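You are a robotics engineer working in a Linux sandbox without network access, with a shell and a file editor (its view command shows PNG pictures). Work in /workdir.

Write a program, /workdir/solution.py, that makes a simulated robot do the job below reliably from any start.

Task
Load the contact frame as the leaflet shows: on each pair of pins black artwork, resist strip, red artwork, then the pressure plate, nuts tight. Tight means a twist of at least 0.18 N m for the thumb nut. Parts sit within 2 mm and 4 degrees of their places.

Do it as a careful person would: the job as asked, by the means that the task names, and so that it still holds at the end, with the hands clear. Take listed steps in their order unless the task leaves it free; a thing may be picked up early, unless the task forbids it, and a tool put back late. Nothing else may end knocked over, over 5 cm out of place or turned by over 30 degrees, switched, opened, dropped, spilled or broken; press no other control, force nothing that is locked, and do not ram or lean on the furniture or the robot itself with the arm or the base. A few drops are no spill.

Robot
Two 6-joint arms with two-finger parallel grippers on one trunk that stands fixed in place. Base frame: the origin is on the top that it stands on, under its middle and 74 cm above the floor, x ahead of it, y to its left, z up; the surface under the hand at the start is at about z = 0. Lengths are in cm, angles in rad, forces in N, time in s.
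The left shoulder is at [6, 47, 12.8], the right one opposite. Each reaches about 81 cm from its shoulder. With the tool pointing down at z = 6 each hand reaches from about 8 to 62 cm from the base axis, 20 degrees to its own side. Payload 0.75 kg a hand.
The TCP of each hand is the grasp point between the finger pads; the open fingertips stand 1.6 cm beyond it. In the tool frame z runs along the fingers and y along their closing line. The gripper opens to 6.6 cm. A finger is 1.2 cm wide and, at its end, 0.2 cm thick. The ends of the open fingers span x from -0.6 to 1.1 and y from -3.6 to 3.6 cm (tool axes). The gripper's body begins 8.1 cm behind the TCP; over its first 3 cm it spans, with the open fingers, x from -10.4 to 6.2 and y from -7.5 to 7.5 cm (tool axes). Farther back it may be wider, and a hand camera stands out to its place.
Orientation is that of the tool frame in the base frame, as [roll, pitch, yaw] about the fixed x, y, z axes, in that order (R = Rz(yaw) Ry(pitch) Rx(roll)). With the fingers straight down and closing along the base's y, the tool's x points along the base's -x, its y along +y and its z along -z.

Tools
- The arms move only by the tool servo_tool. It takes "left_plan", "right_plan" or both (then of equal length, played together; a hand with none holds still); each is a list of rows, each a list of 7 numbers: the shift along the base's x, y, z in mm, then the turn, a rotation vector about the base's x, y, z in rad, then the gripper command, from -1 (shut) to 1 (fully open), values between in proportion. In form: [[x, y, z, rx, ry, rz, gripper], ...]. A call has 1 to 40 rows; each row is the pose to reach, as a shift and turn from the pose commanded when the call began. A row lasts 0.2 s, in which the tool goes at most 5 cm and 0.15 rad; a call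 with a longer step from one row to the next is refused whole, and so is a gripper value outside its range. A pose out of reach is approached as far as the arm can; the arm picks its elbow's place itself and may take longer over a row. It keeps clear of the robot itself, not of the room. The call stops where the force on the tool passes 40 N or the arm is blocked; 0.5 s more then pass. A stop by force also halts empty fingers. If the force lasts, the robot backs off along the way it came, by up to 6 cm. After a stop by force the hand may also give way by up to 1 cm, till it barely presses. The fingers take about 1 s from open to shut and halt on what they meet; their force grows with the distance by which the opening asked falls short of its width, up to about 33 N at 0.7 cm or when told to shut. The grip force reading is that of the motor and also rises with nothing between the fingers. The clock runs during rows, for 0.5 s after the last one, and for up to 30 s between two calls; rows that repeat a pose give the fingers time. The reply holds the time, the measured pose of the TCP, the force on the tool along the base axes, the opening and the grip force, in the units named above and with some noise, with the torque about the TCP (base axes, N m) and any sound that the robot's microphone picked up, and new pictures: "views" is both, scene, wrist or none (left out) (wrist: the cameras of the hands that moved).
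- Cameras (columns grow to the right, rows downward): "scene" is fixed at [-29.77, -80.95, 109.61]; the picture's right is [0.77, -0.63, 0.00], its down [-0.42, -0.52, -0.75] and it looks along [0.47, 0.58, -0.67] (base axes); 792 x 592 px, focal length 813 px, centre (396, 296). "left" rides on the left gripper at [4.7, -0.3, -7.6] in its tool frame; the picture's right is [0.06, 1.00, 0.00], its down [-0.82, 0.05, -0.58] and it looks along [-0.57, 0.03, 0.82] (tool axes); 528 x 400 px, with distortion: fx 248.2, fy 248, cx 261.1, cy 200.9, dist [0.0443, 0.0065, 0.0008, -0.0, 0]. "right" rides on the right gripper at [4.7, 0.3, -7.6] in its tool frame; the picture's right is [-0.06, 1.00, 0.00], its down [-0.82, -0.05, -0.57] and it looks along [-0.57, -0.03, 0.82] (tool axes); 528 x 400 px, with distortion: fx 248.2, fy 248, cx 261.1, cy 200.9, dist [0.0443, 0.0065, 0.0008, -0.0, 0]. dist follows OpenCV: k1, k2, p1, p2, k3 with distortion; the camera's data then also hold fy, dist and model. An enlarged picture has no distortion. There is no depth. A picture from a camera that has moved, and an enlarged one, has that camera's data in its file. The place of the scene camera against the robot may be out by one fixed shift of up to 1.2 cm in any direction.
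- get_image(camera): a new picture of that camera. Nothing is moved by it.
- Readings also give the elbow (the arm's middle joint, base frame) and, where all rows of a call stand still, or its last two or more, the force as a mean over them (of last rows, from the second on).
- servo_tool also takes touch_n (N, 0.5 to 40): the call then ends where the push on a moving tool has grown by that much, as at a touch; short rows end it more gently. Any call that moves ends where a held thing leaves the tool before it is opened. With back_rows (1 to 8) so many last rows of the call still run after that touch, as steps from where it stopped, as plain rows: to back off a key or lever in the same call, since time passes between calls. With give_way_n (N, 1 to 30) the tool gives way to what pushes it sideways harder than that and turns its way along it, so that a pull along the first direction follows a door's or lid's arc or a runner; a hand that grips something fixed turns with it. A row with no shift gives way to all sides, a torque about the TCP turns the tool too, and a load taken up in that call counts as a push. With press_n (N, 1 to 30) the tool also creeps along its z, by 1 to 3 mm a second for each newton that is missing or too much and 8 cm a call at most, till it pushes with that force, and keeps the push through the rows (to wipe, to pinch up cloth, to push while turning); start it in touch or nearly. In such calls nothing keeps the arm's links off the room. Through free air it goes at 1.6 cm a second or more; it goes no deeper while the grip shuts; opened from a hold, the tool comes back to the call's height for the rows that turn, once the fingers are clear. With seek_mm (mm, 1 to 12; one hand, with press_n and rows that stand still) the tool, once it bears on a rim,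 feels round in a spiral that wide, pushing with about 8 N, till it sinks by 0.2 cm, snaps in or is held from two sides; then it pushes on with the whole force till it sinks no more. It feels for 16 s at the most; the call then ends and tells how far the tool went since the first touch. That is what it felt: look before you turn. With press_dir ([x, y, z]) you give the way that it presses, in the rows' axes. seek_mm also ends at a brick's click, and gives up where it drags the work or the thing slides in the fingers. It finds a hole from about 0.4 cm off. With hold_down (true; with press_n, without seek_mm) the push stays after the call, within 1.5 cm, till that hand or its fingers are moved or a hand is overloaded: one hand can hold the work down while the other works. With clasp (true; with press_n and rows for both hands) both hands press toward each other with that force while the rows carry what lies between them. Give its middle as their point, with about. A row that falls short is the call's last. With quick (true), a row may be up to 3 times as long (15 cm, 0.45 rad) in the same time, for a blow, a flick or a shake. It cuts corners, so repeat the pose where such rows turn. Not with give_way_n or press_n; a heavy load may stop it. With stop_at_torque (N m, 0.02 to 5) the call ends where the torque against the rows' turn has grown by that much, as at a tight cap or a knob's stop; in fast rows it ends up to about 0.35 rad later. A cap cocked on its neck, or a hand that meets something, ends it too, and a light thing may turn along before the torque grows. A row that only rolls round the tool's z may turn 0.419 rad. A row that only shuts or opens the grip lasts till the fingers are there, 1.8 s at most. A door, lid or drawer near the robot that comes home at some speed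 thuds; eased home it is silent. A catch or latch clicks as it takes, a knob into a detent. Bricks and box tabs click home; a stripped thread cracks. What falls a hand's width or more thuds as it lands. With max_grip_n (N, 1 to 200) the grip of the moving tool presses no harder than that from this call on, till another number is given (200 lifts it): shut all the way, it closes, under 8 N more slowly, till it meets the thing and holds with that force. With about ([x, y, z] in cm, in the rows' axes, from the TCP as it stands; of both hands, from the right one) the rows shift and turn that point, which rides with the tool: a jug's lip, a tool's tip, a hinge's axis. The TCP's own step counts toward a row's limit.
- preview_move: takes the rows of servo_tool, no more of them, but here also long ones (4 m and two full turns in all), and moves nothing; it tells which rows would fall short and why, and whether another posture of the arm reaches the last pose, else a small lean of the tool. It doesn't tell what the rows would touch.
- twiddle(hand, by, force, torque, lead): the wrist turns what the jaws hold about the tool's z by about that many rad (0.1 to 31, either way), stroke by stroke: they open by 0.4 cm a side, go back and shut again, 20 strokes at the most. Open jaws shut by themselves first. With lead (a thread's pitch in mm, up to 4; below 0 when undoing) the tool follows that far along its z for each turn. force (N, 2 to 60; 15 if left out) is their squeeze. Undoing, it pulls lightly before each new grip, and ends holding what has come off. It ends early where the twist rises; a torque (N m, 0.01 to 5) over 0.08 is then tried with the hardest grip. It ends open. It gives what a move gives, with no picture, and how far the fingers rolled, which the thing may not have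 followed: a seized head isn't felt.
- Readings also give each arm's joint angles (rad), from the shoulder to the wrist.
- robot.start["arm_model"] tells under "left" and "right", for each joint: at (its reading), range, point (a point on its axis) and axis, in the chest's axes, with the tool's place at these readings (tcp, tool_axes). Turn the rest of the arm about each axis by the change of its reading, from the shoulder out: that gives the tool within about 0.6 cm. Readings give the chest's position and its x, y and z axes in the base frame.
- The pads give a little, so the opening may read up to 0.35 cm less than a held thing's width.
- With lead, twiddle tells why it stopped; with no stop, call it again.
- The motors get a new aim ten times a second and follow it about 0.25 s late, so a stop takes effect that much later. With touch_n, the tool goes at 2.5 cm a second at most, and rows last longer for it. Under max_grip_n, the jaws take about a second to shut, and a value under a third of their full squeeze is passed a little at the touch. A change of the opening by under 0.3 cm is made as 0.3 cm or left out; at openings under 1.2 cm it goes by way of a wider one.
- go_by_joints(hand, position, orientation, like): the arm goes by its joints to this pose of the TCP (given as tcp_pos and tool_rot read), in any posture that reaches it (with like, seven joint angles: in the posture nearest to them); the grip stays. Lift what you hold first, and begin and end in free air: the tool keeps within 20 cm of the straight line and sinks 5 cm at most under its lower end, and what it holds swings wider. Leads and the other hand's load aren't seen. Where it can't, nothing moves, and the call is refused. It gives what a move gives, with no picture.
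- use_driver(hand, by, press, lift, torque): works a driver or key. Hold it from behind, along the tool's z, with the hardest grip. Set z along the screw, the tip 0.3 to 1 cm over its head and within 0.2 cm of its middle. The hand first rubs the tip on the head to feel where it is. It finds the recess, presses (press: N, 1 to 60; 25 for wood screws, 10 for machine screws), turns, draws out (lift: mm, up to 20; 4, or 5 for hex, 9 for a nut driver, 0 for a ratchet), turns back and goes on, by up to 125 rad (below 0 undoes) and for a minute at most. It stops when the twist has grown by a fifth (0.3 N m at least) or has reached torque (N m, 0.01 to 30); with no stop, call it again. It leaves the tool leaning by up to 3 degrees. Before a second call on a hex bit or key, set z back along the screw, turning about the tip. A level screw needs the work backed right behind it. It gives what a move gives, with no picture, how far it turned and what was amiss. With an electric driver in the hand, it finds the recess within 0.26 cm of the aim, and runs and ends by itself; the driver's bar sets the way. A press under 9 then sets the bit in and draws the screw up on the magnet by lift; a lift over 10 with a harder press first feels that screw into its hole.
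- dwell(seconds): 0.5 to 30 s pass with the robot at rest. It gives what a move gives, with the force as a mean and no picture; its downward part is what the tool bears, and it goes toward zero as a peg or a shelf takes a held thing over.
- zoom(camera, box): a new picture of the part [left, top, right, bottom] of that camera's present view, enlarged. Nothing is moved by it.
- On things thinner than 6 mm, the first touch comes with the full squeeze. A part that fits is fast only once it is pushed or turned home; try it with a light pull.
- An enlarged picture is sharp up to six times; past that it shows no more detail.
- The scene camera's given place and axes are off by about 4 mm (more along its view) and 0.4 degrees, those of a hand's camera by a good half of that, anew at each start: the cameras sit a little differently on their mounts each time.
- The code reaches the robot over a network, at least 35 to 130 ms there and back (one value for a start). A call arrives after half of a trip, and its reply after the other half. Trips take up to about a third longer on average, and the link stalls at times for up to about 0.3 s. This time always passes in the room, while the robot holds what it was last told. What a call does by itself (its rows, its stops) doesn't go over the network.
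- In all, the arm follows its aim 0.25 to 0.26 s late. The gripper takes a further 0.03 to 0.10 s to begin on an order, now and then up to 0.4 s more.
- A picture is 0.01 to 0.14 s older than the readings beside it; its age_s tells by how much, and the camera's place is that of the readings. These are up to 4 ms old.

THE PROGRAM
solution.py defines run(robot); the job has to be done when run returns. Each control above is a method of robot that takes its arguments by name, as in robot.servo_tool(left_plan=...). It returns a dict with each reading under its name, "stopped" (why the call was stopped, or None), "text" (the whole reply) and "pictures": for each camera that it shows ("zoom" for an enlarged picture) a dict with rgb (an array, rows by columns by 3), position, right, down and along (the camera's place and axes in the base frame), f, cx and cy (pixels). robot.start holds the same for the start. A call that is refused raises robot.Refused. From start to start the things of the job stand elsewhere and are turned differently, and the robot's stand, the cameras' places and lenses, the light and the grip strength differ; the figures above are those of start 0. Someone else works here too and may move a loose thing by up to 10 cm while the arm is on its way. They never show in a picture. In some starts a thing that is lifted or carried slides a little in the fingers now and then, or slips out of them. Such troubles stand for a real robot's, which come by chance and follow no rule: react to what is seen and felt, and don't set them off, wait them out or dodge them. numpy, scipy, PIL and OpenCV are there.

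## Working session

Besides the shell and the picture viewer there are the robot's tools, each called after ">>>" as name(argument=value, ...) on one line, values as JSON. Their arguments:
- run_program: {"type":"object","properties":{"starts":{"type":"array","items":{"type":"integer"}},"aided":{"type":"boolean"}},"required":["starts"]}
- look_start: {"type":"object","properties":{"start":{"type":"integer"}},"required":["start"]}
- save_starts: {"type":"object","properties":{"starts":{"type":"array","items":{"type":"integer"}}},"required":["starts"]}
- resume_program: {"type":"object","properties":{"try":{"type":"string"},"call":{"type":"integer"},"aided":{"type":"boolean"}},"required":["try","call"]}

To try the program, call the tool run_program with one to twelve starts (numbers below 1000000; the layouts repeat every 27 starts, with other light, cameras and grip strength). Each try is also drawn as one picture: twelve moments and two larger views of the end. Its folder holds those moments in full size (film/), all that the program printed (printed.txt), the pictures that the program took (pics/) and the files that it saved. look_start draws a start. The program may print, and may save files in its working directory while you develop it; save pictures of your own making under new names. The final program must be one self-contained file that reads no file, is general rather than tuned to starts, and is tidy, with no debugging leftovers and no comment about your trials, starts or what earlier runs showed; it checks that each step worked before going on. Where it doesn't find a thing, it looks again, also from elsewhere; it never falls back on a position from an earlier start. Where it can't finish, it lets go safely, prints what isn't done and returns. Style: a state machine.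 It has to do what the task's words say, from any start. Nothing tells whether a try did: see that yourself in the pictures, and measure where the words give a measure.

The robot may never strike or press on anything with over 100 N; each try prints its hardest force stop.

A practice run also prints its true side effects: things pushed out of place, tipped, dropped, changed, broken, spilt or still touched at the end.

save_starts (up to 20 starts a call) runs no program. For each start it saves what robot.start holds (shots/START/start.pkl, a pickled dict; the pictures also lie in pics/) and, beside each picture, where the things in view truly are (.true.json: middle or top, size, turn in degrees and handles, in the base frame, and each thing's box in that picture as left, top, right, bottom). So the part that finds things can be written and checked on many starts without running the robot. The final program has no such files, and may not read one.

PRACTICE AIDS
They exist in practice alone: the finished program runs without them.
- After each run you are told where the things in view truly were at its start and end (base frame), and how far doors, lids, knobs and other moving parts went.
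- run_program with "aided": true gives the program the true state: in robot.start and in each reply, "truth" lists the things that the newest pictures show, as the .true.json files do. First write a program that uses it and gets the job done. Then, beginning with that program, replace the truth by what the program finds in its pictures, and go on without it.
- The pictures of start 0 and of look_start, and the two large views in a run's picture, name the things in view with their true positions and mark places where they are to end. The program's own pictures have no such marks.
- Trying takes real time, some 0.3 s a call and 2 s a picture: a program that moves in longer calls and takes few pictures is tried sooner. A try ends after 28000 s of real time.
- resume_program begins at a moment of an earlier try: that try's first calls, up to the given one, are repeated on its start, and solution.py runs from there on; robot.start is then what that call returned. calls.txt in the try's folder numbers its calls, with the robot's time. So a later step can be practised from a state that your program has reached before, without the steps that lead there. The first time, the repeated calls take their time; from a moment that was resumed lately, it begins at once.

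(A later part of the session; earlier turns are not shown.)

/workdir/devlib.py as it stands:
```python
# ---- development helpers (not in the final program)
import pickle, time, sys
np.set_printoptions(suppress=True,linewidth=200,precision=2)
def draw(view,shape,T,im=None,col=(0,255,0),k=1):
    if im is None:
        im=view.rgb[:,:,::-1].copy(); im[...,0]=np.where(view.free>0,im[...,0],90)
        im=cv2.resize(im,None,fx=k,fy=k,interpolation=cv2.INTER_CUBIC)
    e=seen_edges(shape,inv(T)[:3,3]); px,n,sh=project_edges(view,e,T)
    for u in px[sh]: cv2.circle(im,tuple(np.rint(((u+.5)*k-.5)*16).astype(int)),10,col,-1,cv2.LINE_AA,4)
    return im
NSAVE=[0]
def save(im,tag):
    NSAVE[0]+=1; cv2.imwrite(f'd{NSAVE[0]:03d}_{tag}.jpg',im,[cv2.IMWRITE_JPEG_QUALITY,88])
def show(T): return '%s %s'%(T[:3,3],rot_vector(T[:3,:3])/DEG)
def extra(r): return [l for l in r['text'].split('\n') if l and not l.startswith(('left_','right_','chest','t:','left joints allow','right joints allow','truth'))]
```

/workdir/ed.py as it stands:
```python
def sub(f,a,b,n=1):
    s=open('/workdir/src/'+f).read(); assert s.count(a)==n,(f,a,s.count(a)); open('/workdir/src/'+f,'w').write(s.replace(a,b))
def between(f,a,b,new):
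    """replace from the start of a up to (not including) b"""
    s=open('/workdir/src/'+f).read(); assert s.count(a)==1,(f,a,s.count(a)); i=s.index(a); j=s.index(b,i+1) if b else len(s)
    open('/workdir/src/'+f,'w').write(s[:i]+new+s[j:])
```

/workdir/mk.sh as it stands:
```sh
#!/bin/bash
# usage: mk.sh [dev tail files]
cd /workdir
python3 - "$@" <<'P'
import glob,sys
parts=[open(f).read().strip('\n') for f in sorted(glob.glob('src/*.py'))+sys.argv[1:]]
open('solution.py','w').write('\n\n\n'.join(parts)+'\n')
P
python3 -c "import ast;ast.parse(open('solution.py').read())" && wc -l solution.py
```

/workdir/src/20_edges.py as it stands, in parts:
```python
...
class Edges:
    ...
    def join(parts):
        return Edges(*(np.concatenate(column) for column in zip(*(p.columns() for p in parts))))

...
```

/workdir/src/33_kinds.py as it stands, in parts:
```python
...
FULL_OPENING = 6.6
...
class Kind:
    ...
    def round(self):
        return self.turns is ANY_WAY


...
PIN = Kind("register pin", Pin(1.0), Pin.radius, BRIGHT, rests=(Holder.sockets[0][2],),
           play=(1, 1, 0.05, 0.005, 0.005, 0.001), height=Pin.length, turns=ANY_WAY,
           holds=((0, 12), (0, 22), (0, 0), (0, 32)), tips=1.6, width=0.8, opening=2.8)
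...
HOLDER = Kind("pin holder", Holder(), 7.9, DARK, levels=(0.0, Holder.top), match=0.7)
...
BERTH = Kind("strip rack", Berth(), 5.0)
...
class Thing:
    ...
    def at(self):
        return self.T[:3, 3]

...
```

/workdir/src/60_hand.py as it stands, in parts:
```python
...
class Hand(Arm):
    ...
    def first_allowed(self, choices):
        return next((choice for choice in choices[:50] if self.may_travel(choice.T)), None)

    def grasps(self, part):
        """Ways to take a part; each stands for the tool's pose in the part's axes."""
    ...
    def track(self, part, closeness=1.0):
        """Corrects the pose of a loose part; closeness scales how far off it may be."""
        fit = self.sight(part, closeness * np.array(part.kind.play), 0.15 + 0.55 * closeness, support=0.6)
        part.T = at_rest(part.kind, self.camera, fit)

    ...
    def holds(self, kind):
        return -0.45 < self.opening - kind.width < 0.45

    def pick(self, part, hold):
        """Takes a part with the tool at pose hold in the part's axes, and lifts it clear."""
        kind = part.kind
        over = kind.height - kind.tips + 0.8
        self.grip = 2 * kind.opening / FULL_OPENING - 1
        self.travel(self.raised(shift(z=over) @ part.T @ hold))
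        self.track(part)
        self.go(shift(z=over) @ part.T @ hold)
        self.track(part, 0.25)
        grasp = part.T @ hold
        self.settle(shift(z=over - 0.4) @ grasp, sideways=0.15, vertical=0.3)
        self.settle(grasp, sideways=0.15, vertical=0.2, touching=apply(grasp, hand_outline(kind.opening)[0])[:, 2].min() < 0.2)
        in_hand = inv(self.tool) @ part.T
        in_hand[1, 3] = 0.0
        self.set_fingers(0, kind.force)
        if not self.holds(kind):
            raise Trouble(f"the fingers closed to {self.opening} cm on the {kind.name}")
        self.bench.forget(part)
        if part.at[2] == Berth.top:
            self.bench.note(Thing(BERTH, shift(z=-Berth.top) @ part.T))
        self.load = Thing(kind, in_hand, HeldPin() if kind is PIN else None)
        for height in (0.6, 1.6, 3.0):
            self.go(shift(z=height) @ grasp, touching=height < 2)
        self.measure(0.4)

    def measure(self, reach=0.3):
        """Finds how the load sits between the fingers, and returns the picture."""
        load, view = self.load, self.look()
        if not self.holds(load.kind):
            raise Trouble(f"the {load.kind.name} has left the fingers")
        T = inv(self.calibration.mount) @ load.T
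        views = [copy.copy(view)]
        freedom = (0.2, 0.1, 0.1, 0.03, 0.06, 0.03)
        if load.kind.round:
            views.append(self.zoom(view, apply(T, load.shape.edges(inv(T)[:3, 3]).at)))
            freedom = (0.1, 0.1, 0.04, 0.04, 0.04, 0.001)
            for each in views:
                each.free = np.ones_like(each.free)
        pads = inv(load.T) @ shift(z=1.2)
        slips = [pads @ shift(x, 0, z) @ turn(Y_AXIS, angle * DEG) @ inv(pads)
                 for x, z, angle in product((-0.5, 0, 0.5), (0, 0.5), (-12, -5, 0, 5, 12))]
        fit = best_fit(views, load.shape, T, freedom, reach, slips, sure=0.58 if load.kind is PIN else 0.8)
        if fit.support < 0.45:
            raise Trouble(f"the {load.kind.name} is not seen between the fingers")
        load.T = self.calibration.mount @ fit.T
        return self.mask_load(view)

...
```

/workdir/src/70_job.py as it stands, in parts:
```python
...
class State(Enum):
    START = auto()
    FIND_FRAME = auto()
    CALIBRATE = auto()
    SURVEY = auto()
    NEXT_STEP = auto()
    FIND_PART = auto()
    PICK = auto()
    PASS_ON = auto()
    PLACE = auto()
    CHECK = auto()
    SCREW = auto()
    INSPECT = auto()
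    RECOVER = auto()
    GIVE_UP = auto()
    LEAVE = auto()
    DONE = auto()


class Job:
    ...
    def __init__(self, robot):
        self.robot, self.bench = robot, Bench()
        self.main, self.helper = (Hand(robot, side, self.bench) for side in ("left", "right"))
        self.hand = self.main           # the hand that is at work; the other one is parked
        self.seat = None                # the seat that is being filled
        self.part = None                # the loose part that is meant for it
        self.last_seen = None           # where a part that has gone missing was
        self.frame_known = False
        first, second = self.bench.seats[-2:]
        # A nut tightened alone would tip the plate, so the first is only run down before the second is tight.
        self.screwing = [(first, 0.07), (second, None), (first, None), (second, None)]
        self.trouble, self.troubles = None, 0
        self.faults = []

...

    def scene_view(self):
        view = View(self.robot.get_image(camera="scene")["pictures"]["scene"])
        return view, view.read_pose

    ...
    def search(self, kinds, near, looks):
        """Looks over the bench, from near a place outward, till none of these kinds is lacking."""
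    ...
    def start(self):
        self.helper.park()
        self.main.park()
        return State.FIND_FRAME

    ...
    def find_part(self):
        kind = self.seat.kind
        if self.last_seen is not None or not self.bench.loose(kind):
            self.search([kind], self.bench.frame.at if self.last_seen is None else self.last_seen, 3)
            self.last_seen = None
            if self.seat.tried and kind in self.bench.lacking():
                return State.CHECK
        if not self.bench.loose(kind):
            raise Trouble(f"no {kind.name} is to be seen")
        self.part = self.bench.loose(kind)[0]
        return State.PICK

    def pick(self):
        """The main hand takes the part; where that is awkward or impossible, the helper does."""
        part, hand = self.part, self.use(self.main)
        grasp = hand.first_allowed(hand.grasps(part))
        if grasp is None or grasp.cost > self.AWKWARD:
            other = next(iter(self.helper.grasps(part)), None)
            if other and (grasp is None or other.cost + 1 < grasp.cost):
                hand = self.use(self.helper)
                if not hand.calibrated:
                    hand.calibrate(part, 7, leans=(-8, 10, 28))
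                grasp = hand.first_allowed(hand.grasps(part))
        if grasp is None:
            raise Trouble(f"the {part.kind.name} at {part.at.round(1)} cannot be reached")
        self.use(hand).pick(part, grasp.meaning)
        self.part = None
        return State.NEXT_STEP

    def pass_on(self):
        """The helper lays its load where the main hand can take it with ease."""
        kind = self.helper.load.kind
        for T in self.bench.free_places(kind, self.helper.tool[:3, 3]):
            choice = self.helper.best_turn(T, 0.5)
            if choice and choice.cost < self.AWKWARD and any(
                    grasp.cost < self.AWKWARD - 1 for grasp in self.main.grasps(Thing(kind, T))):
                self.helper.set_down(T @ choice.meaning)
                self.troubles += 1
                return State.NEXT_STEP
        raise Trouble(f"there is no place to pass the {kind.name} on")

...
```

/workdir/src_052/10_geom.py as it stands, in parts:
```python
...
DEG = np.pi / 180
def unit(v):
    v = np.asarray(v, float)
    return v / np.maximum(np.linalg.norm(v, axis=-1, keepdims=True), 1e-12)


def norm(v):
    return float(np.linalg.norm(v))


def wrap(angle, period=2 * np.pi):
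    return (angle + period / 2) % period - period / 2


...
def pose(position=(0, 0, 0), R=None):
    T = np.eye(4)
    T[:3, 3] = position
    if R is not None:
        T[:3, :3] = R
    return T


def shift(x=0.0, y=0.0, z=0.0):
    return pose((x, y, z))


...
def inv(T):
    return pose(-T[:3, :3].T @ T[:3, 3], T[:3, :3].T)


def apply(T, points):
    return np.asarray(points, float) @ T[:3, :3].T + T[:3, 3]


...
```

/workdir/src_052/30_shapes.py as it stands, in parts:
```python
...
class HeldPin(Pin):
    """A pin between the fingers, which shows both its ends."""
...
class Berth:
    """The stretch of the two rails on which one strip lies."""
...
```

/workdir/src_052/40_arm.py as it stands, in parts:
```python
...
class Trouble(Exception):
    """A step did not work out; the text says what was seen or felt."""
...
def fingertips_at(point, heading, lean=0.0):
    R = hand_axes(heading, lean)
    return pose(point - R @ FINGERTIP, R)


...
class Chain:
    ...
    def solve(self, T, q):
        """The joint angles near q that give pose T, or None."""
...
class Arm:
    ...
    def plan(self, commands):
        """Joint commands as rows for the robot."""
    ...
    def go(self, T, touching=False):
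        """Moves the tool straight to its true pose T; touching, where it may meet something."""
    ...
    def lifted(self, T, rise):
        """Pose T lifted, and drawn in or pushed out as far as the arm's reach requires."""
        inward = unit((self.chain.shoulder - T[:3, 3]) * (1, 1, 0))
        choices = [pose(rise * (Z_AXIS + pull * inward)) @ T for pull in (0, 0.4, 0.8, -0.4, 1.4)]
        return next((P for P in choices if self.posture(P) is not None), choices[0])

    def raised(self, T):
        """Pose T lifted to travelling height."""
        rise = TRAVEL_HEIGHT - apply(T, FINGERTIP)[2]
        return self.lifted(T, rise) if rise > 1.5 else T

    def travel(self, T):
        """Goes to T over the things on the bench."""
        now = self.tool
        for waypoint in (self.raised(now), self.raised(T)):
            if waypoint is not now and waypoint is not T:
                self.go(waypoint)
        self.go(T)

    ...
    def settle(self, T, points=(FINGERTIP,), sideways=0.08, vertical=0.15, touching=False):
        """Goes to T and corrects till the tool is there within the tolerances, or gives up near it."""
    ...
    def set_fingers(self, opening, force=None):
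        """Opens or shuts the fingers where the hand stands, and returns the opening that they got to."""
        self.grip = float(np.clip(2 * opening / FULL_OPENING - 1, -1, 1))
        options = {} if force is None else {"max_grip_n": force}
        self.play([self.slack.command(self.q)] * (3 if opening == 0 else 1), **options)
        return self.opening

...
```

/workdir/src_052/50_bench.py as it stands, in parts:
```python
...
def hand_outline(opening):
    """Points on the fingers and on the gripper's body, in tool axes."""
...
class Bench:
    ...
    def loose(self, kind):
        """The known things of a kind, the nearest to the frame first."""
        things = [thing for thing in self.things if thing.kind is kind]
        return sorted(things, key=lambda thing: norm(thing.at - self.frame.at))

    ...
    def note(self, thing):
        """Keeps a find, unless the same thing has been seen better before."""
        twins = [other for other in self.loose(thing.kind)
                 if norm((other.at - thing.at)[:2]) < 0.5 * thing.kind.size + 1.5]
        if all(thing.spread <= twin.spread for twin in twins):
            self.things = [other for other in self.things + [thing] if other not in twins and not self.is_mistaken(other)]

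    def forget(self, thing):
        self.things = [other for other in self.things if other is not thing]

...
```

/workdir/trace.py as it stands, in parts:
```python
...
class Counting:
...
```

```bash
cd /workdir; cat > x_prev.py <<'E'
import re
def run(robot):
    j=Job(Counting(robot)); j.start(); h=j.main; S=h.chain.shoulder*(1,1,0)
    for out in (-51*DEG,-85*DEG,-15*DEG):
      u=np.array([np.cos(out),np.sin(out),0]); h.grip=2*2.8/6.6-1
      h.travel(fingertips_at(S+25*u+(0,0,16),out,20*DEG))
      for z in (2.0,2.8,5.) if out==-51*DEG else (2.0,):
        print('out',round(out/DEG),'z',z)
        for lean in (-20,0,15,30,45,60):
            row=[]
            for d in (-90,-45,-20,0,20,45,90,170):
                q=h.q; Q=[]; R=[]
                for r in np.r_[24,np.arange(22,7,-.4)]:
                    q=h.chain.solve(fingertips_at(S+r*u+(0,0,z),out+d*DEG,lean*DEG),np.array([h.q[0],0.2,2.0,0,1.4,wrap(h.q[5]-d*DEG)]) if not Q else q)
                    if q is None: break
                    Q.append(q); R.append(r)
                if not Q: row.append('  none'); continue
                t=robot.preview_move(**h.plan(Q))['text']
                m=re.search(r'row (\d+): ([^;]*); short by ([\d.]+)',t)
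                row.append('  %s%4.1f'%(('b' if 'body' in m.group(2) else 'r',R[int(m.group(1))-1]) if m else ('k',R[-1])))
            print('%4d'%lean,''.join(row))
E
./mk.sh devlib.py trace.py x_prev.py
```

```text
1996 solution.py
```

>>> run_program(starts=[25], aided=true)

```text
start 25: the program crashed; ended at 21 s after 148 calls; force stops 0; side effects: none; picture: runs/055_start25/film.png
truly, at the start (base frame, cm): register pin middle [14.0, 37.0, 2.1], turned 55.0 degrees; register pin middle [11.7, 33.7, 2.1], turned 55.0 degrees; register pin middle [9.4, 30.4, 2.1], turned 55.0 degrees; register pin middle [7.1, 27.2, 2.1], turned 55.0 degrees; bottom artwork middle [32.5, 42.5, 1.6], turned 0.0 degrees; resist strip middle [48.5, 42.5, 1.5], turned 0.0 degrees; top artwork middle [40.5, 42.5, 1.6], turned 0.0 degrees; bottom artwork middle [39.4, -9.5, 1.6], turned 1.0 degrees; resist strip middle [31.4, -9.7, 1.5], turned 1.0 degrees; top artwork middle [47.4, -9.3, 1.6], turned 1.0 degrees; pressure plate middle [46.6, 21.9, 1.7], turned -86.0 degrees; thumb nut middle [18.3, 19.9, 0.8], turned -27.0 degrees; thumb nut middle [25.8, 1.4, 0.8], turned 79.0 degrees; artwork rest middle [39.4, -9.5, 0.7], turned -89.0 degrees; contact frame base middle [31.0, 19.0, 2.7], turned -90.0 degrees; thick washer middle [30.5, -22.0, 1.8], turned 90.0 degrees
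truly, at the end (base frame, cm): register pin middle [11.7, 33.7, 2.1], turned 55.0 degrees; register pin middle [9.4, 30.4, 2.1], turned 55.0 degrees; register pin middle [7.1, 27.2, 2.1], turned 55.0 degrees; bottom artwork middle [32.5, 42.5, 1.6], turned 0.0 degrees; resist strip middle [48.5, 42.5, 1.5], turned 0.0 degrees; top artwork middle [40.5, 42.5, 1.6], turned 0.0 degrees; bottom artwork middle [39.4, -9.5, 1.6], turned 1.0 degrees; resist strip middle [31.4, -9.7, 1.5], turned 1.0 degrees; top artwork middle [47.4, -9.3, 1.6], turned 1.0 degrees; pressure plate middle [46.6, 21.9, 1.7], turned -86.0 degrees; thumb nut middle [18.3, 19.9, 0.8], turned -27.0 degrees; thumb nut middle [25.8, 1.4, 0.8], turned 79.0 degrees; register pin holder middle [10.5, 32.1, 0.7], turned -125.0 degrees; contact frame base middle [31.0, 19.0, 2.7], turned -90.0 degrees; spacer sleeve middle [30.5, -33.0, 1.6], turned 90.0 degrees; spacer sleeve middle [36.5, -33.0, 1.6], turned 90.0 degrees
out -51 z 2.0
 -20   b14.8  b17.2  b16.0  b15.6  b16.8  b17.2  b14.8  b11.2
   0   b15.2  b15.2  b13.2  b13.2  b14.4  b15.6  b14.8  b13.6
  15   b14.8  b13.2  b11.6  b11.6  b12.4  b14.0  b14.8  b19.2
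  30   b22.0  b12.4  b11.2  b11.2  b12.0  b12.8  b15.2  b24.0
  45   b24.0  b12.0  b11.2  b11.2  b11.6  b12.4  b15.6  b24.0
  60   b24.0  b14.0  b10.8  b10.8  b11.6  b12.4  b15.6  b24.0
out -51 z 2.8
 -20   b14.8  b17.2  b15.6  b15.6  b16.4  b16.8  b14.8  b11.2
   0   b14.8  b14.4  b12.8  b12.8  b13.6  b14.8  b14.8  b13.6
  15   b14.8  b12.8  b11.6  b11.6  b12.4  b13.6  b14.8  b18.4
  30   b22.0  b12.4  b11.6  b11.6  b12.4  b12.8  b14.8  b24.0
  45   b24.0  b12.4  b11.6  b11.6  b12.0  b12.8  b14.8  b24.0
  60   b24.0  b14.0  b11.6  b11.6  b12.0  b12.4  b15.2  b24.0
out -51 z 5.0
 -20   b14.0  b14.8  b13.6  b13.6  b14.4  b15.2  b14.4  b11.6
   0   b14.0  b13.6  b12.4  b12.4  b13.2  b14.0  b14.0  b12.4
  15   b13.6  b12.8  b11.6  b11.6  b12.4  b13.2  b14.0  b16.0
  30   b22.0  b12.4  b11.6  b11.6  b12.4  b12.8  b14.4  b22.0
  45   b24.0  b12.4  b11.6  b11.6  b12.0  b12.8  b14.0  b24.0
  60   b24.0  b14.0  b11.6  b11.6  b12.0  b12.4  b14.0  b24.0
Traceback (most recent call last):
  File "solution.py", line 1981, in run
    h.travel(fingertips_at(S+25*u+(0,0,16),out,20*DEG))
    ~~~~~~~~^^^^^^^^^^^^^^^^^^^^^^^^^^^^^^^^^^^^^^^^^^^
  File "solution.py", line 1062, in travel
    self.go(T)
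    ~~~~~~~^^^
  File "solution.py", line 1971, in go_
    _go(s,T,touching)
    ~~~^^^^^^^^^^^^^^
  File "solution.py", line 1041, in go
    self.play([self.slack.command(q, side) for q, side in zip(route[2:], sides)])
    ~~~~~~~~~^^^^^^^^^^^^^^^^^^^^^^^^^^^^^^^^^^^^^^^^^^^^^^^^^^^^^^^^^^^^^^^^^^^^
  File "solution.py", line 1010, in play
    reply = self.call("servo_tool", **self.plan(leg), **options)
  File "solution.py", line 990, in call
    raise Stopped(f"the {self.side} hand stopped: {reply['stopped'] or 'out of reach'}")
<run_path>.Stopped: the left hand stopped: out of reach
```

```bash
cd /workdir; cat lay.py | head -30; python3 - <<'E'
import glob,json,numpy as np
for s in range(27):
    T=[]
    for f in glob.glob('/workdir/shots/%d/**/*.true.json'%s,recursive=True):
        t=json.load(open(f)); T+= t if isinstance(t,list) else t.get('things',[])
    P={tuple(np.round(x.get('centre',x.get('middle'))[:2],1)) for x in T if x['name']=='register pin'}
    N={tuple(np.round(x.get('centre',x.get('middle'))[:2],1)) for x in T if x['name']=='thumb nut'}
    print(s,sorted(round(float(np.hypot(p[0]-6,p[1]-47)),1) for p in P),[(float(a),float(b),round(float(np.hypot(a-6,b-47)))) for a,b in N])
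E
```

```text
import json,glob,numpy as np,pickle
def things(s):
    T={}
    for f in glob.glob(f'shots/{s}/pics/*.true.json'):
        for t in json.load(open(f))['things']:
            T[(t['name'],tuple(t['centre']))]=t
    return list(T.values())
AB={'register pin':'p','bottom artwork':'B','top artwork':'T','resist strip':'S','pressure plate':'P','thumb nut':'N'}
def layout(l):
    T={}
    for s in (l,l+27):
        for t in things(s):
            if t['name'] in AB: T[(t['name'],tuple(t['centre']))]=t
    return list(T.values())
if __name__=='__main__':
  for l in range(27):
    L=layout(l); o=f'{l:2d} '
    g=lambda k:[t for t in L if AB[t['name']]==k]
    p=np.array([t['centre'][:2] for t in g('p')])
    o+='H(%.0f,%.0f|%d n%d) '%(*p.mean(0),g('p')[0]['yaw'],len(p)) if len(p) else 'H? '
    for k in 'BST':
        for t in sorted(g(k),key=lambda t:-t['centre'][1]):
            if t['centre'][1]<20 or k=='S': o+='%s(%.0f,%.0f|%d) '%(k,*t['centre'][:2],t['yaw'])
    for k in 'PN':
        for t in g(k): o+='%s(%.0f,%.0f%s) '%(k,*t['centre'][:2],'|%d'%t['yaw'] if k=='P' else '')
    print(o)
0 [13.4, 14.6, 16.6, 19.3] [(16.1, -6.4, 54), (17.9, 14.1, 35)]
1 [15.8, 16.0, 16.5, 17.3] [(34.1, -15.4, 68), (16.7, -3.8, 52)]
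2 [13.7, 15.0, 17.1, 19.8] [(15.8, 14.4, 34), (9.8, -4.4, 52)]
3 [16.3, 19.1, 22.2, 25.7] [(14.9, 16.2, 32), (24.7, -15.3, 65)]
4 [14.3, 15.2, 17.0, 19.5] [(17.3, 12.4, 36), (26.2, -16.1, 66)]
5 [] [(18.5, 17.3, 32), (19.1, -8.7, 57)]
6 [14.7, 17.9, 21.4, 25.1] [(19.7, -2.2, 51), (36.5, -15.8, 70)]
7 [17.4, 17.7, 18.0, 18.9] [(46.3, 22.3, 47), (20.1, 0.4, 49)]
8 [14.9, 15.4, 16.9, 19.2] [(40.5, -14.8, 71), (14.7, 11.4, 37)]
9 [17.6, 18.1, 18.1, 19.4] [(24.5, -0.1, 51), (13.8, 15.2, 33)]
10 [13.4, 14.8, 17.1, 19.9] [(19.5, -12.2, 61), (10.0, 16.2, 31)]
11 [16.3, 16.4, 17.2, 17.4] [(15.8, 9.2, 39), (25.9, -13.4, 64)]
12 [14.1, 14.5, 14.7, 16.0] [(18.5, -15.0, 63), (26.2, -14.1, 64)]
13 [15.4, 16.1, 17.6, 20.0] [(26.7, -13.5, 64), (9.8, 10.0, 37)]
14 [13.9, 14.0, 14.9, 16.8] [(6.5, 10.9, 36), (25.4, -14.4, 64)]
15 [14.2, 15.1, 17.0, 19.5] [(13.3, 33.2, 16), (22.1, -15.1, 64)]
16 [13.4, 14.6, 16.7, 19.5] [(24.4, 1.1, 49), (16.5, -12.2, 60)]
17 [17.4, 17.4, 18.3, 18.4] [(25.2, -15.5, 65), (19.2, -12.4, 61)]
18 [13.1, 16.4, 19.8, 23.6] [(16.2, 8.3, 40), (10.2, 11.0, 36)]
19 [16.0, 16.4, 16.7, 17.7] [(12.4, 13.1, 34), (46.1, -14.2, 73)]
20 [19.8, 20.0, 21.0, 22.6] [(50.3, -13.7, 75), (8.2, 9.1, 38)]
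21 [17.4, 19.8, 22.7, 25.9] [(25.3, -11.3, 61), (10.4, -1.7, 49)]
22 [13.3, 14.4, 16.3, 19.0] [(16.5, 23.8, 25), (21.7, -11.6, 61)]
23 [17.6, 20.0, 23.0, 26.2] [(20.0, -12.0, 61), (49.8, -5.2, 68)]
24 [16.2, 16.4, 17.0, 18.7] [(17.5, 28.2, 22), (43.1, -15.7, 73)]
25 [12.8, 14.5, 16.9, 19.8] [(25.8, 1.4, 50), (18.3, 19.9, 30)]
26 [14.4, 17.2, 20.5, 23.8] [(12.1, 15.0, 33), (22.6, 2.5, 47)]
```

```bash
cd /workdir; grep -v "preview\|pin colour" runs/053_start25/log.txt | grep -B6 -A3 "REPLY" | cut -c1-330; grep -c preview runs/05[23]_start*/log.txt
```

```text
[395]    first_allowed left n27 k0 cost0.3 tips[15.1 36.3 22. ] head60 lean15
[398]    things pin holder(11.0,31.6,0.00|55)
[398]    things pin holder(11.0,31.6,0.00|55) register pin(14.5,36.6,0.40|55)
[398] PICK t=273 left ('register pin', (-5.6, 5.0, 1.2)) register pin(14.5,36.6,0.40|55)
[413]    first_allowed left n62 k14 cost1.8 tips[14.5 36.6  2. ] head-65 lean22
[417]    fit d027 Pin s0.76 v1.00 d19 [ 0.13 -0.08  0.02] [-0.01  0.01  0.  ]
[418] REPLY None ["left hand out of reach, approached as far as the arm can: row 1 (row 1: the arm would meet the robot's body; short by 1.1 cm and 0.0 rad)"]
[418] RECOVER t=282 left ('register pin', (-5.6, 5.0, 1.2)) register pin(14.6,36.6,0.40|55)
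[418] TROUBLE the left hand stopped: out of reach
[419] FIND_PART t=284 left ('register pin', (-5.6, 5.0, 1.2)) 
--
[699]    first_allowed left n27 k0 cost0.8 tips[15.3 36.6 22. ] head90 lean15
[702]    things pin holder(11.2,31.8,0.00|55)
[702]    things pin holder(11.2,31.8,0.00|55) register pin(7.8,26.8,0.40|55) register pin(14.6,36.7,0.40|55)
[702] PICK t=356 left ('register pin', (-5.6, 5.0, 1.2)) register pin(14.6,36.7,0.40|55)
[705]    first_allowed left n62 k2 cost1.4 tips[14.6 36.7  2. ] head-65 lean22
[709]    fit d028 Pin s0.74 v1.00 d19 [-0.07 -0.03  0.01] [-0.01  0.    0.  ]
[710] REPLY None ["left hand out of reach, approached as far as the arm can: row 1 (row 1: the arm would meet the robot's body; short by 1.0 cm and 0.0 rad)"]
[710] GIVE_UP t=365 left ('register pin', (-5.6, 5.0, 1.2)) register pin(14.6,36.6,0.40|55)
[710] LEAVE t=365 left ('register pin', (-5.6, 5.0, 1.2)) register pin(14.6,36.6,0.40|55)
runs/052_start31/log.txt:0
runs/052_start33/log.txt:0
runs/052_start38/log.txt:0
runs/052_start39/log.txt:0
runs/052_start40/log.txt:0
runs/052_start42/log.txt:0
runs/052_start43/log.txt:0
runs/052_start44/log.txt:0
runs/052_start46/log.txt:0
runs/052_start48/log.txt:0
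runs/052_start49/log.txt:0
runs/052_start51/log.txt:0
runs/053_start25/log.txt:466
runs/053_start27/log.txt:0
runs/053_start33/log.txt:1
runs/053_start34/log.txt:0
runs/053_start40/log.txt:0
runs/053_start44/log.txt:0
runs/053_start46/log.txt:0
runs/053_start51/log.txt:0
```

```bash
cd /workdir; python3 - <<'E'
from ed import *
H='60_hand.py'
between(H,'''    def pick(self, part, hold):''','''    def measure(''','''    def take_hold(self, part, hold):
        """Shuts the fingers on a part, with the tool at pose hold in the part's axes. Returns its pose in tool axes."""
        kind = part.kind
        over = kind.height - kind.tips + 0.8
        self.grip = 2 * kind.opening / FULL_OPENING - 1
        self.travel(self.raised(shift(z=over) @ part.T @ hold))
        self.track(part)
        self.go(shift(z=over) @ part.T @ hold)
        self.track(part, 0.25)
        grasp = part.T @ hold
        grazes = apply(grasp, hand_outline(kind.opening)[0])[:, 2].min() < 0.2
        self.settle(shift(z=over - 0.4) @ grasp, sideways=0.15, vertical=0.3)
        self.settle(grasp, sideways=0.15, vertical=0.2, touching=grazes)
        in_hand = inv(self.tool) @ part.T
        in_hand[1, 3] = 0.0
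        self.set_fingers(0, kind.force)
        if not self.holds(kind):
            raise Trouble(f"the fingers closed to {self.opening} cm on the {kind.name}")
        self.bench.forget(part)
        return in_hand

    def pick(self, part, hold):
        """Takes a part and lifts it clear."""
        self.load = Thing(part.kind, self.take_hold(part, hold), HeldPin() if part.kind is PIN else None)
        if part.at[2] == Berth.top:
            self.bench.note(Thing(BERTH, shift(z=-Berth.top) @ part.T))
        for height in (0.6, 1.6, 3.0):
            self.go(shift(z=height) @ part.T @ hold, touching=height < 2)
        self.measure(0.4)

    def drag(self, part, hold, way):
        """Takes hold of a part, slides it this way with whatever it stands in, and lets go."""
        self.take_hold(part, hold)
        self.go(pose(way) @ self.tool, touching=True)
        self.set_fingers(part.kind.opening)
        self.go(self.lifted(self.tool, 3))

''')
J='70_job.py'
sub(J,'''    PICK = auto()
''','''    PICK = auto()
    DRAW_HOLDER = auto()
''')
sub(J,'''        self.frame_known = False
        first''','''        self.frame_known = False
        self.draws_left = 2             # how often the pin holder may still be drawn out by 2 cm
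        first''')
sub(J,'''        self.part = self.bench.loose(kind)[0]
''','''        self.part = min(self.bench.loose(PIN), key=self.from_shoulder) if kind is PIN else self.bench.loose(kind)[0]
''')
sub(J,'''    def scene_view(self):''','''    def from_shoulder(self, thing):
        return norm((thing.at - self.main.chain.shoulder)[:2])

    def scene_view(self):''')
sub(J,'''        grasp = hand.first_allowed(hand.grasps(part))
        if grasp is None or grasp.cost > self.AWKWARD:
''','''        grasp = hand.first_allowed(hand.grasps(part))
        cramped = part.kind is PIN and self.from_shoulder(part) < 16 and (grasp is None or self.troubles)
        if cramped and self.draws_left and len(self.bench.loose(PIN)) > 1:
            return State.DRAW_HOLDER
        if grasp is None or grasp.cost > self.AWKWARD:
''')
sub(J,'''    def pass_on(self):''','''    def draw_holder(self):
        """Draws the holder away from the arm's own base by another pin, to make room round the one that is wanted."""
        hand, bench = self.main, self.bench
        way = 2 * unit((self.part.at - hand.chain.shoulder) * (1, 1, 0))
        self.draws_left -= 1
        for pin in sorted(bench.loose(PIN), key=lambda pin: norm(pin.at - self.part.at))[1:]:
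            grasp = hand.first_allowed(hand.grasps(pin))
            if grasp:
                hand.drag(pin, grasp.meaning, way)
                break
        self.last_seen, self.part, self.troubles = self.part.at * (1, 1, 0), None, 0
        bench.things = [thing for thing in bench.things if thing.kind not in (PIN, HOLDER)]
        return State.NEXT_STEP

    def pass_on(self):''')
E
./mk.sh devlib.py trace.py
```

```text
2007 solution.py
```

>>> run_program(starts=[25,52,33,44,45,29,37,41], aided=true)

```text
start 25: the program ran to its end; ended at 1222 s after 993 calls; force stops 0; side effects: none; picture: runs/056_start25/film.png
truly, at the start (base frame, cm): register pin middle [14.0, 37.0, 2.1], turned 55.0 degrees; register pin middle [11.7, 33.7, 2.1], turned 55.0 degrees; register pin middle [9.4, 30.4, 2.1], turned 55.0 degrees; register pin middle [7.1, 27.2, 2.1], turned 55.0 degrees; bottom artwork middle [32.5, 42.5, 1.6], turned 0.0 degrees; resist strip middle [48.5, 42.5, 1.5], turned 0.0 degrees; top artwork middle [40.5, 42.5, 1.6], turned 0.0 degrees; bottom artwork middle [39.4, -9.5, 1.6], turned 1.0 degrees; resist strip middle [31.4, -9.7, 1.5], turned 1.0 degrees; top artwork middle [47.4, -9.3, 1.6], turned 1.0 degrees; pressure plate middle [46.6, 21.9, 1.7], turned -86.0 degrees; thumb nut middle [18.3, 19.9, 0.8], turned -27.0 degrees; thumb nut middle [25.8, 1.4, 0.8], turned 79.0 degrees; artwork rest middle [39.4, -9.5, 0.7], turned -89.0 degrees; contact frame base middle [31.0, 19.0, 2.7], turned -90.0 degrees; thick washer middle [30.5, -22.0, 1.8], turned 90.0 degrees
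truly, at the end (base frame, cm): register pin middle [25.4, 14.0, 2.9], turned 34.0 degrees; register pin middle [36.6, 14.0, 2.9], turned 56.0 degrees; register pin middle [25.4, 24.0, 2.9], turned 46.0 degrees; register pin middle [36.6, 24.0, 2.9], turned 13.0 degrees; bottom artwork middle [31.0, 13.9, 2.6], turned -90.0 degrees; resist strip middle [31.0, 23.9, 2.8], turned 90.0 degrees; top artwork middle [31.0, 14.0, 3.0], turned 90.0 degrees; bottom artwork middle [31.0, 23.9, 2.6], turned -90.0 degrees; resist strip middle [31.0, 13.9, 2.8], turned 90.0 degrees; top artwork middle [31.0, 24.0, 3.0], turned 90.0 degrees; pressure plate middle [30.9, 19.0, 4.9], turned 90.0 degrees; thumb nut middle [31.0, 9.0, 4.8], turned 36.0 degrees; thumb nut middle [31.0, 29.0, 4.8], turned -71.0 degrees; artwork rest middle [40.5, 42.5, 0.7], turned -90.0 degrees; spacer sleeve middle [30.5, -33.0, 1.6], turned 90.0 degrees; spacer sleeve middle [36.5, -33.0, 1.6], turned 90.0 degrees
The contact frame is loaded and its nuts are tight.
cpu 70 [np.float64(0.21), np.float64(0.24)]

start 52: the program ran to its end; ended at 1437 s after 1139 calls; force stops 0; side effects: none; picture: runs/056_start52/film.png
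truly, at the start (base frame, cm): register pin middle [14.0, 37.0, 2.1], turned 55.0 degrees; register pin middle [11.7, 33.7, 2.1], turned 55.0 degrees; register pin middle [9.4, 30.4, 2.1], turned 55.0 degrees; register pin middle [7.1, 27.2, 2.1], turned 55.0 degrees; bottom artwork middle [32.5, 42.5, 1.6], turned 0.0 degrees; resist strip middle [48.5, 42.5, 1.5], turned 0.0 degrees; top artwork middle [40.5, 42.5, 1.6], turned 0.0 degrees; bottom artwork middle [39.4, -9.5, 1.6], turned 1.0 degrees; resist strip middle [31.4, -9.7, 1.5], turned 1.0 degrees; top artwork middle [47.4, -9.3, 1.6], turned 1.0 degrees; pressure plate middle [46.6, 21.9, 1.7], turned -86.0 degrees; thumb nut middle [18.3, 19.9, 0.8], turned -27.0 degrees; thumb nut middle [25.8, 1.4, 0.8], turned 79.0 degrees; leaflet middle [59.9, -51.0, 13.3], turned -90.0 degrees; spacer sleeve middle [42.5, -33.0, 1.6], turned 90.0 degrees; spacer sleeve middle [36.5, -33.0, 1.6], turned 90.0 degrees
truly, at the end (base frame, cm): register pin middle [25.4, 14.0, 2.9], turned 42.0 degrees; register pin middle [36.6, 14.0, 2.9], turned 56.0 degrees; register pin middle [25.4, 24.0, 2.9], turned 51.0 degrees; register pin middle [36.6, 24.0, 2.9], turned 11.0 degrees; bottom artwork middle [31.0, 14.0, 2.6], turned -90.0 degrees; resist strip middle [31.0, 24.0, 2.8], turned 90.0 degrees; top artwork middle [31.0, 14.0, 3.0], turned 90.0 degrees; bottom artwork middle [31.0, 24.0, 2.5], turned -90.0 degrees; resist strip middle [31.0, 14.0, 2.8], turned -90.0 degrees; top artwork middle [31.0, 24.0, 3.0], turned 90.0 degrees; pressure plate middle [31.0, 19.0, 4.9], turned 90.0 degrees; thumb nut middle [31.0, 9.0, 4.8], turned -7.0 degrees; thumb nut middle [31.0, 29.0, 4.8], turned -9.0 degrees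; artwork rest middle [40.5, 42.5, 0.7], turned -90.0 degrees; spacer sleeve middle [30.5, -33.0, 1.6], turned 90.0 degrees; spacer sleeve middle [36.5, -33.0, 1.6], turned 90.0 degrees
The contact frame is loaded and its nuts are tight.
cpu 88 [np.float64(0.35), np.float64(0.28)]

start 33: the program ran to its end; ended at 1342 s after 1051 calls; force stops 0; side effects: none; picture: runs/056_start33/film.png
truly, at the start (base frame, cm): register pin middle [17.0, 37.3, 2.1], turned 99.0 degrees; register pin middle [17.6, 33.4, 2.1], turned 99.0 degrees; register pin middle [18.2, 29.4, 2.1], turned 99.0 degrees; register pin middle [18.8, 25.4, 2.1], turned 99.0 degrees; bottom artwork middle [33.4, 41.2, 1.6], turned 8.0 degrees; resist strip middle [49.2, 43.3, 1.5], turned 8.0 degrees; top artwork middle [41.3, 42.3, 1.6], turned 8.0 degrees; bottom artwork middle [42.9, -4.7, 1.6], turned -9.0 degrees; resist strip middle [35.0, -3.4, 1.5], turned -9.0 degrees; top artwork middle [50.8, -6.0, 1.6], turned -9.0 degrees; pressure plate middle [47.3, 19.4, 1.7], turned -83.0 degrees; thumb nut middle [19.7, -2.2, 0.8], turned 83.0 degrees; thumb nut middle [36.5, -15.8, 0.8], turned 133.0 degrees; leaflet middle [59.9, -51.0, 13.3], turned -90.0 degrees; spacer sleeve middle [42.5, -33.0, 1.6], turned 90.0 degrees; spacer sleeve middle [36.5, -33.0, 1.6], turned 90.0 degrees
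truly, at the end (base frame, cm): register pin middle [25.4, 14.0, 2.9], turned 78.0 degrees; register pin middle [36.6, 14.0, 2.9], turned 146.0 degrees; register pin middle [25.4, 24.0, 2.9], turned 137.0 degrees; register pin middle [36.6, 24.0, 2.9], turned 148.0 degrees; bottom artwork middle [31.0, 14.0, 2.6], turned -90.0 degrees; resist strip middle [31.0, 24.0, 2.8], turned 90.0 degrees; top artwork middle [31.0, 14.0, 3.0], turned 90.0 degrees; bottom artwork middle [31.1, 24.0, 2.5], turned 90.0 degrees; resist strip middle [31.0, 14.0, 2.8], turned -90.0 degrees; top artwork middle [31.0, 24.0, 3.0], turned -90.0 degrees; pressure plate middle [30.9, 19.0, 4.9], turned 90.0 degrees; thumb nut middle [31.0, 9.0, 4.8], turned 102.0 degrees; thumb nut middle [31.0, 29.0, 4.8], turned -160.0 degrees; artwork rest middle [41.3, 42.3, 0.7], turned -82.0 degrees; spacer sleeve middle [30.5, -33.0, 1.6], turned 90.0 degrees; spacer sleeve middle [36.5, -33.0, 1.6], turned 90.0 degrees
PICK: the pressure plate is not seen at [47.9 20.   0. ]
The contact frame is loaded and its nuts are tight.
cpu 85 [np.float64(0.37), np.float64(0.27)]

start 44: the program ran to its end; ended at 1221 s after 956 calls; force stops 0; side effects: none; picture: runs/056_start44/film.png
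truly, at the start (base frame, cm): register pin middle [24.2, 49.0, 2.1], turned 77.0 degrees; register pin middle [23.3, 45.1, 2.1], turned 77.0 degrees; register pin middle [22.4, 41.2, 2.1], turned 77.0 degrees; register pin middle [21.6, 37.3, 2.1], turned 77.0 degrees; bottom artwork middle [31.5, 44.2, 1.6], turned 2.0 degrees; resist strip middle [47.5, 44.7, 1.5], turned 2.0 degrees; top artwork middle [39.5, 44.4, 1.6], turned 2.0 degrees; bottom artwork middle [36.7, -4.7, 1.6], turned -8.0 degrees; resist strip middle [28.8, -3.5, 1.5], turned -8.0 degrees; top artwork middle [44.6, -5.8, 1.6], turned -8.0 degrees; pressure plate middle [45.2, 16.8, 1.7], turned -91.0 degrees; thumb nut middle [19.2, -12.4, 0.8], turned 170.0 degrees; thumb nut middle [25.2, -15.5, 0.8], turned 158.0 degrees; leaflet middle [59.9, -51.0, 13.3], turned -90.0 degrees; spacer sleeve middle [42.5, -33.0, 1.6], turned 90.0 degrees; spacer sleeve middle [36.5, -33.0, 1.6], turned 90.0 degrees
truly, at the end (base frame, cm): register pin middle [36.4, 24.1, 2.9], turned 35.0 degrees; register pin middle [36.5, 14.1, 2.9], turned 34.0 degrees; register pin middle [25.3, 14.0, 2.9], turned 34.0 degrees; register pin middle [25.3, 24.0, 2.9], turned 56.0 degrees; bottom artwork middle [30.9, 24.0, 2.5], turned 91.0 degrees; resist strip middle [30.9, 24.0, 2.8], turned 91.0 degrees; top artwork middle [30.9, 14.0, 3.0], turned -90.0 degrees; bottom artwork middle [30.9, 14.0, 2.6], turned -89.0 degrees; resist strip middle [31.0, 14.1, 2.8], turned -90.0 degrees; top artwork middle [30.8, 24.1, 3.0], turned -90.0 degrees; pressure plate middle [30.9, 19.0, 4.9], turned 91.0 degrees; thumb nut middle [31.0, 9.0, 4.8], turned 135.0 degrees; thumb nut middle [30.8, 29.0, 4.8], turned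 -35.0 degrees; artwork rest middle [39.5, 44.4, 0.7], turned -88.0 degrees; register pin holder middle [23.0, 43.3, 0.7], turned -103.0 degrees; spacer sleeve middle [30.5, -33.0, 1.6], turned 90.0 degrees
PLACE: the left hand stopped: stopped in row 11 (left hand): the held thing left the tool; the commanded pose is now the measured one
CHECK: the red artwork is not in its place
PICK: the left hand is held off [33.1 27.6  3.3]
PLACE: the red artwork has left the fingers
The contact frame is loaded and its nuts are tight.
cpu 65 [np.float64(0.31), np.float64(0.25)]

start 45: the program ran to its end; ended at 1070 s after 895 calls; force stops 0; side effects: none; picture: runs/056_start45/film.png
truly, at the start (base frame, cm): register pin middle [15.9, 38.4, 2.1], turned 98.0 degrees; bottom artwork middle [32.5, 45.4, 1.6], turned -11.0 degrees; resist strip middle [48.2, 42.4, 1.5], turned -11.0 degrees; top artwork middle [40.3, 43.9, 1.6], turned -11.0 degrees; bottom artwork middle [34.4, -3.1, 1.6], turned -3.0 degrees; resist strip middle [26.5, -2.6, 1.5], turned -3.0 degrees; top artwork middle [42.4, -3.5, 1.6], turned -3.0 degrees; pressure plate middle [45.9, 19.4, 1.7], turned -86.0 degrees; thumb nut middle [10.2, 11.0, 0.8], turned -78.0 degrees; thumb nut middle [16.2, 8.3, 0.8], turned -15.0 degrees; leaflet middle [59.9, -51.0, 13.3], turned -90.0 degrees; spacer sleeve middle [42.5, -33.0, 1.6], turned 90.0 degrees; spacer sleeve middle [36.5, -33.0, 1.6], turned 90.0 degrees; bellows cup middle [42.5, -27.5, 2.0], turned -90.0 degrees; bellows cup middle [36.5, -27.5, 2.0], turned -90.0 degrees; artwork rest middle [40.3, 43.9, 0.7], turned -101.0 degrees
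truly, at the end (base frame, cm): register pin middle [25.4, 14.0, 2.9], turned 79.0 degrees; register pin middle [25.4, 24.0, 2.9], turned 132.0 degrees; register pin middle [36.6, 24.0, 2.9], turned 132.0 degrees; bottom artwork middle [31.0, 23.9, 2.5], turned -90.0 degrees; resist strip middle [31.0, 23.9, 2.8], turned -90.0 degrees; top artwork middle [31.1, 23.9, 3.0], turned -90.0 degrees; resist strip middle [31.1, 13.9, 2.8], turned -90.0 degrees; top artwork middle [31.0, 13.9, 3.0], turned -90.0 degrees; pressure plate middle [31.0, 18.9, 4.9], turned 90.0 degrees; thumb nut middle [31.0, 29.0, 4.8], turned 153.0 degrees; thumb nut middle [31.0, 9.0, 4.8], turned -4.0 degrees; artwork rest middle [40.3, 43.9, 0.7], turned -101.0 degrees; spacer sleeve middle [30.5, -33.0, 1.6], turned 90.0 degrees; spacer sleeve middle [36.5, -33.0, 1.6], turned 90.0 degrees; spacer sleeve middle [42.5, -33.0, 1.6], turned 90.0 degrees; bellows cup middle [30.5, -27.5, 2.0], turned -90.0 degrees
The contact frame is loaded and its nuts are tight.
cpu 57 [np.float64(0.21), np.float64(0.25)]

start 29: the program ran to its end; ended at 1293 s after 933 calls; force stops 0; side effects: none; picture: runs/056_start29/film.png
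truly, at the start (base frame, cm): register pin middle [18.3, 41.0, 2.1], turned 75.0 degrees; register pin middle [17.3, 37.2, 2.1], turned 75.0 degrees; register pin middle [16.2, 33.3, 2.1], turned 75.0 degrees; register pin middle [15.2, 29.5, 2.1], turned 75.0 degrees; bottom artwork middle [32.7, 39.4, 1.6], turned -1.0 degrees; resist strip middle [48.7, 39.2, 1.5], turned -1.0 degrees; top artwork middle [40.7, 39.3, 1.6], turned -1.0 degrees; bottom artwork middle [39.8, -6.3, 1.6], turned -19.0 degrees; resist strip middle [32.3, -3.7, 1.5], turned -19.0 degrees; top artwork middle [47.4, -8.9, 1.6], turned -19.0 degrees; pressure plate middle [46.3, 16.3, 1.7], turned -94.0 degrees; thumb nut middle [9.8, -4.4, 0.8], turned -136.0 degrees; thumb nut middle [15.8, 14.4, 0.8], turned -17.0 degrees; leaflet middle [59.9, -51.0, 13.3], turned -90.0 degrees; spacer sleeve middle [42.5, -33.0, 1.6], turned 90.0 degrees; spacer sleeve middle [36.5, -33.0, 1.6], turned 90.0 degrees
truly, at the end (base frame, cm): register pin middle [25.4, 14.0, 2.9], turned 42.0 degrees; register pin middle [36.6, 14.0, 2.9], turned 78.0 degrees; register pin middle [25.4, 24.0, 2.9], turned 136.0 degrees; register pin middle [36.6, 24.0, 2.9], turned 101.0 degrees; resist strip middle [31.0, 23.9, 2.8], turned 90.0 degrees; top artwork middle [31.0, 14.0, 3.0], turned 90.0 degrees; bottom artwork middle [31.0, 23.9, 2.5], turned -90.0 degrees; resist strip middle [31.1, 13.9, 2.8], turned -90.0 degrees; top artwork middle [31.0, 24.0, 3.0], turned 90.0 degrees; pressure plate middle [31.0, 19.0, 4.9], turned 90.0 degrees; thumb nut middle [31.0, 29.0, 4.7], turned -178.0 degrees; thumb nut middle [31.0, 9.0, 4.8], turned 63.0 degrees; artwork rest middle [40.7, 39.3, 0.7], turned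 -91.0 degrees; spacer sleeve middle [30.5, -33.0, 1.6], turned 90.0 degrees; spacer sleeve middle [36.5, -33.0, 1.6], turned 90.0 degrees; spacer sleeve middle [42.5, -33.0, 1.6], turned 90.0 degrees
PICK: the red artwork is not seen at [47.  -9.1  1.4]
The contact frame is loaded and its nuts are tight.
cpu 68 [np.float64(0.21), np.float64(0.42)]

start 37: the program ran to its end; ended at 1068 s after 866 calls; force stops 0; side effects: none; picture: runs/056_start37/film.png
truly, at the start (base frame, cm): register pin middle [17.9, 40.8, 2.1], turned 76.0 degrees; register pin middle [16.9, 37.0, 2.1], turned 76.0 degrees; register pin middle [16.0, 33.1, 2.1], turned 76.0 degrees; register pin middle [15.0, 29.2, 2.1], turned 76.0 degrees; bottom artwork middle [32.2, 42.5, 1.6], turned 6.0 degrees; resist strip middle [48.1, 44.1, 1.5], turned 6.0 degrees; top artwork middle [40.2, 43.3, 1.6], turned 6.0 degrees; bottom artwork middle [38.3, -4.4, 1.6], turned -10.0 degrees; resist strip middle [30.4, -2.9, 1.5], turned -10.0 degrees; top artwork middle [46.2, -5.8, 1.6], turned -10.0 degrees; pressure plate middle [46.5, 19.7, 1.7], turned -96.0 degrees; thumb nut middle [10.0, 16.2, 0.8], turned -85.0 degrees; thumb nut middle [19.5, -12.2, 0.8], turned -151.0 degrees; leaflet middle [59.9, -51.0, 13.3], turned -90.0 degrees; spacer sleeve middle [42.5, -33.0, 1.6], turned 90.0 degrees; spacer sleeve middle [36.5, -33.0, 1.6], turned 90.0 degrees
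truly, at the end (base frame, cm): register pin middle [25.4, 14.0, 2.9], turned 42.0 degrees; register pin middle [36.6, 14.0, 2.9], turned 79.0 degrees; register pin middle [25.4, 24.0, 2.9], turned 101.0 degrees; register pin middle [36.6, 24.0, 2.9], turned 101.0 degrees; bottom artwork middle [31.0, 14.0, 2.6], turned -90.0 degrees; resist strip middle [30.9, 24.0, 2.8], turned 90.0 degrees; top artwork middle [31.0, 13.9, 3.0], turned 90.0 degrees; bottom artwork middle [31.0, 24.0, 2.5], turned -90.0 degrees; resist strip middle [31.0, 14.0, 2.8], turned -90.0 degrees; top artwork middle [31.0, 24.0, 3.0], turned -90.0 degrees; pressure plate middle [31.0, 19.0, 4.9], turned 90.0 degrees; thumb nut middle [31.0, 9.0, 4.8], turned -69.0 degrees; thumb nut middle [31.0, 29.0, 4.7], turned -64.0 degrees; artwork rest middle [40.2, 43.3, 0.7], turned -84.0 degrees; spacer sleeve middle [30.5, -33.0, 1.6], turned 90.0 degrees; spacer sleeve middle [36.5, -33.0, 1.6], turned 90.0 degrees
The contact frame is loaded and its nuts are tight.
cpu 50 [np.float64(0.26), np.float64(0.31)]

start 41: the program ran to its end; ended at 1137 s after 892 calls; force stops 0; side effects: none; picture: runs/056_start41/film.png
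truly, at the start (base frame, cm): register pin middle [19.3, 42.5, 2.1], turned 61.0 degrees; register pin middle [17.4, 39.0, 2.1], turned 61.0 degrees; register pin middle [15.5, 35.5, 2.1], turned 61.0 degrees; register pin middle [13.5, 32.0, 2.1], turned 61.0 degrees; bottom artwork middle [31.8, 40.9, 1.6], turned 3.0 degrees; resist strip middle [47.8, 41.8, 1.5], turned 3.0 degrees; top artwork middle [39.8, 41.4, 1.6], turned 3.0 degrees; bottom artwork middle [36.3, -3.6, 1.6], turned 3.0 degrees; resist strip middle [28.3, -4.1, 1.5], turned 3.0 degrees; top artwork middle [44.3, -3.2, 1.6], turned 3.0 degrees; pressure plate middle [46.3, 19.6, 1.7], turned -89.0 degrees; thumb nut middle [6.6, 10.9, 0.8], turned 31.0 degrees; thumb nut middle [25.4, -14.4, 0.8], turned 97.0 degrees; leaflet middle [59.9, -51.0, 13.3], turned -90.0 degrees; spacer sleeve middle [42.5, -33.0, 1.6], turned 90.0 degrees; spacer sleeve middle [36.5, -33.0, 1.6], turned 90.0 degrees
truly, at the end (base frame, cm): register pin middle [25.4, 24.0, 2.9], turned 32.0 degrees; register pin middle [25.4, 14.0, 2.9], turned 2.0 degrees; register pin middle [36.6, 14.0, 2.9], turned 56.0 degrees; register pin middle [36.6, 24.0, 2.9], turned 91.0 degrees; bottom artwork middle [31.0, 14.1, 2.6], turned -90.0 degrees; resist strip middle [31.0, 24.0, 2.8], turned 90.0 degrees; top artwork middle [31.0, 14.1, 3.0], turned 90.0 degrees; bottom artwork middle [31.0, 24.0, 2.5], turned -90.0 degrees; resist strip middle [31.1, 14.0, 2.8], turned -90.0 degrees; top artwork middle [31.0, 24.0, 3.0], turned -90.0 degrees; pressure plate middle [30.9, 19.1, 4.9], turned 90.0 degrees; thumb nut middle [31.0, 9.0, 4.8], turned 87.0 degrees; thumb nut middle [31.0, 29.0, 4.7], turned 126.0 degrees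; artwork rest middle [39.8, 41.4, 0.7], turned -87.0 degrees; spacer sleeve middle [30.5, -33.0, 1.6], turned 90.0 degrees; spacer sleeve middle [36.5, -33.0, 1.6], turned 90.0 degrees
The contact frame is loaded and its nuts are tight.
cpu 60 [np.float64(0.3), np.float64(0.46)]
```

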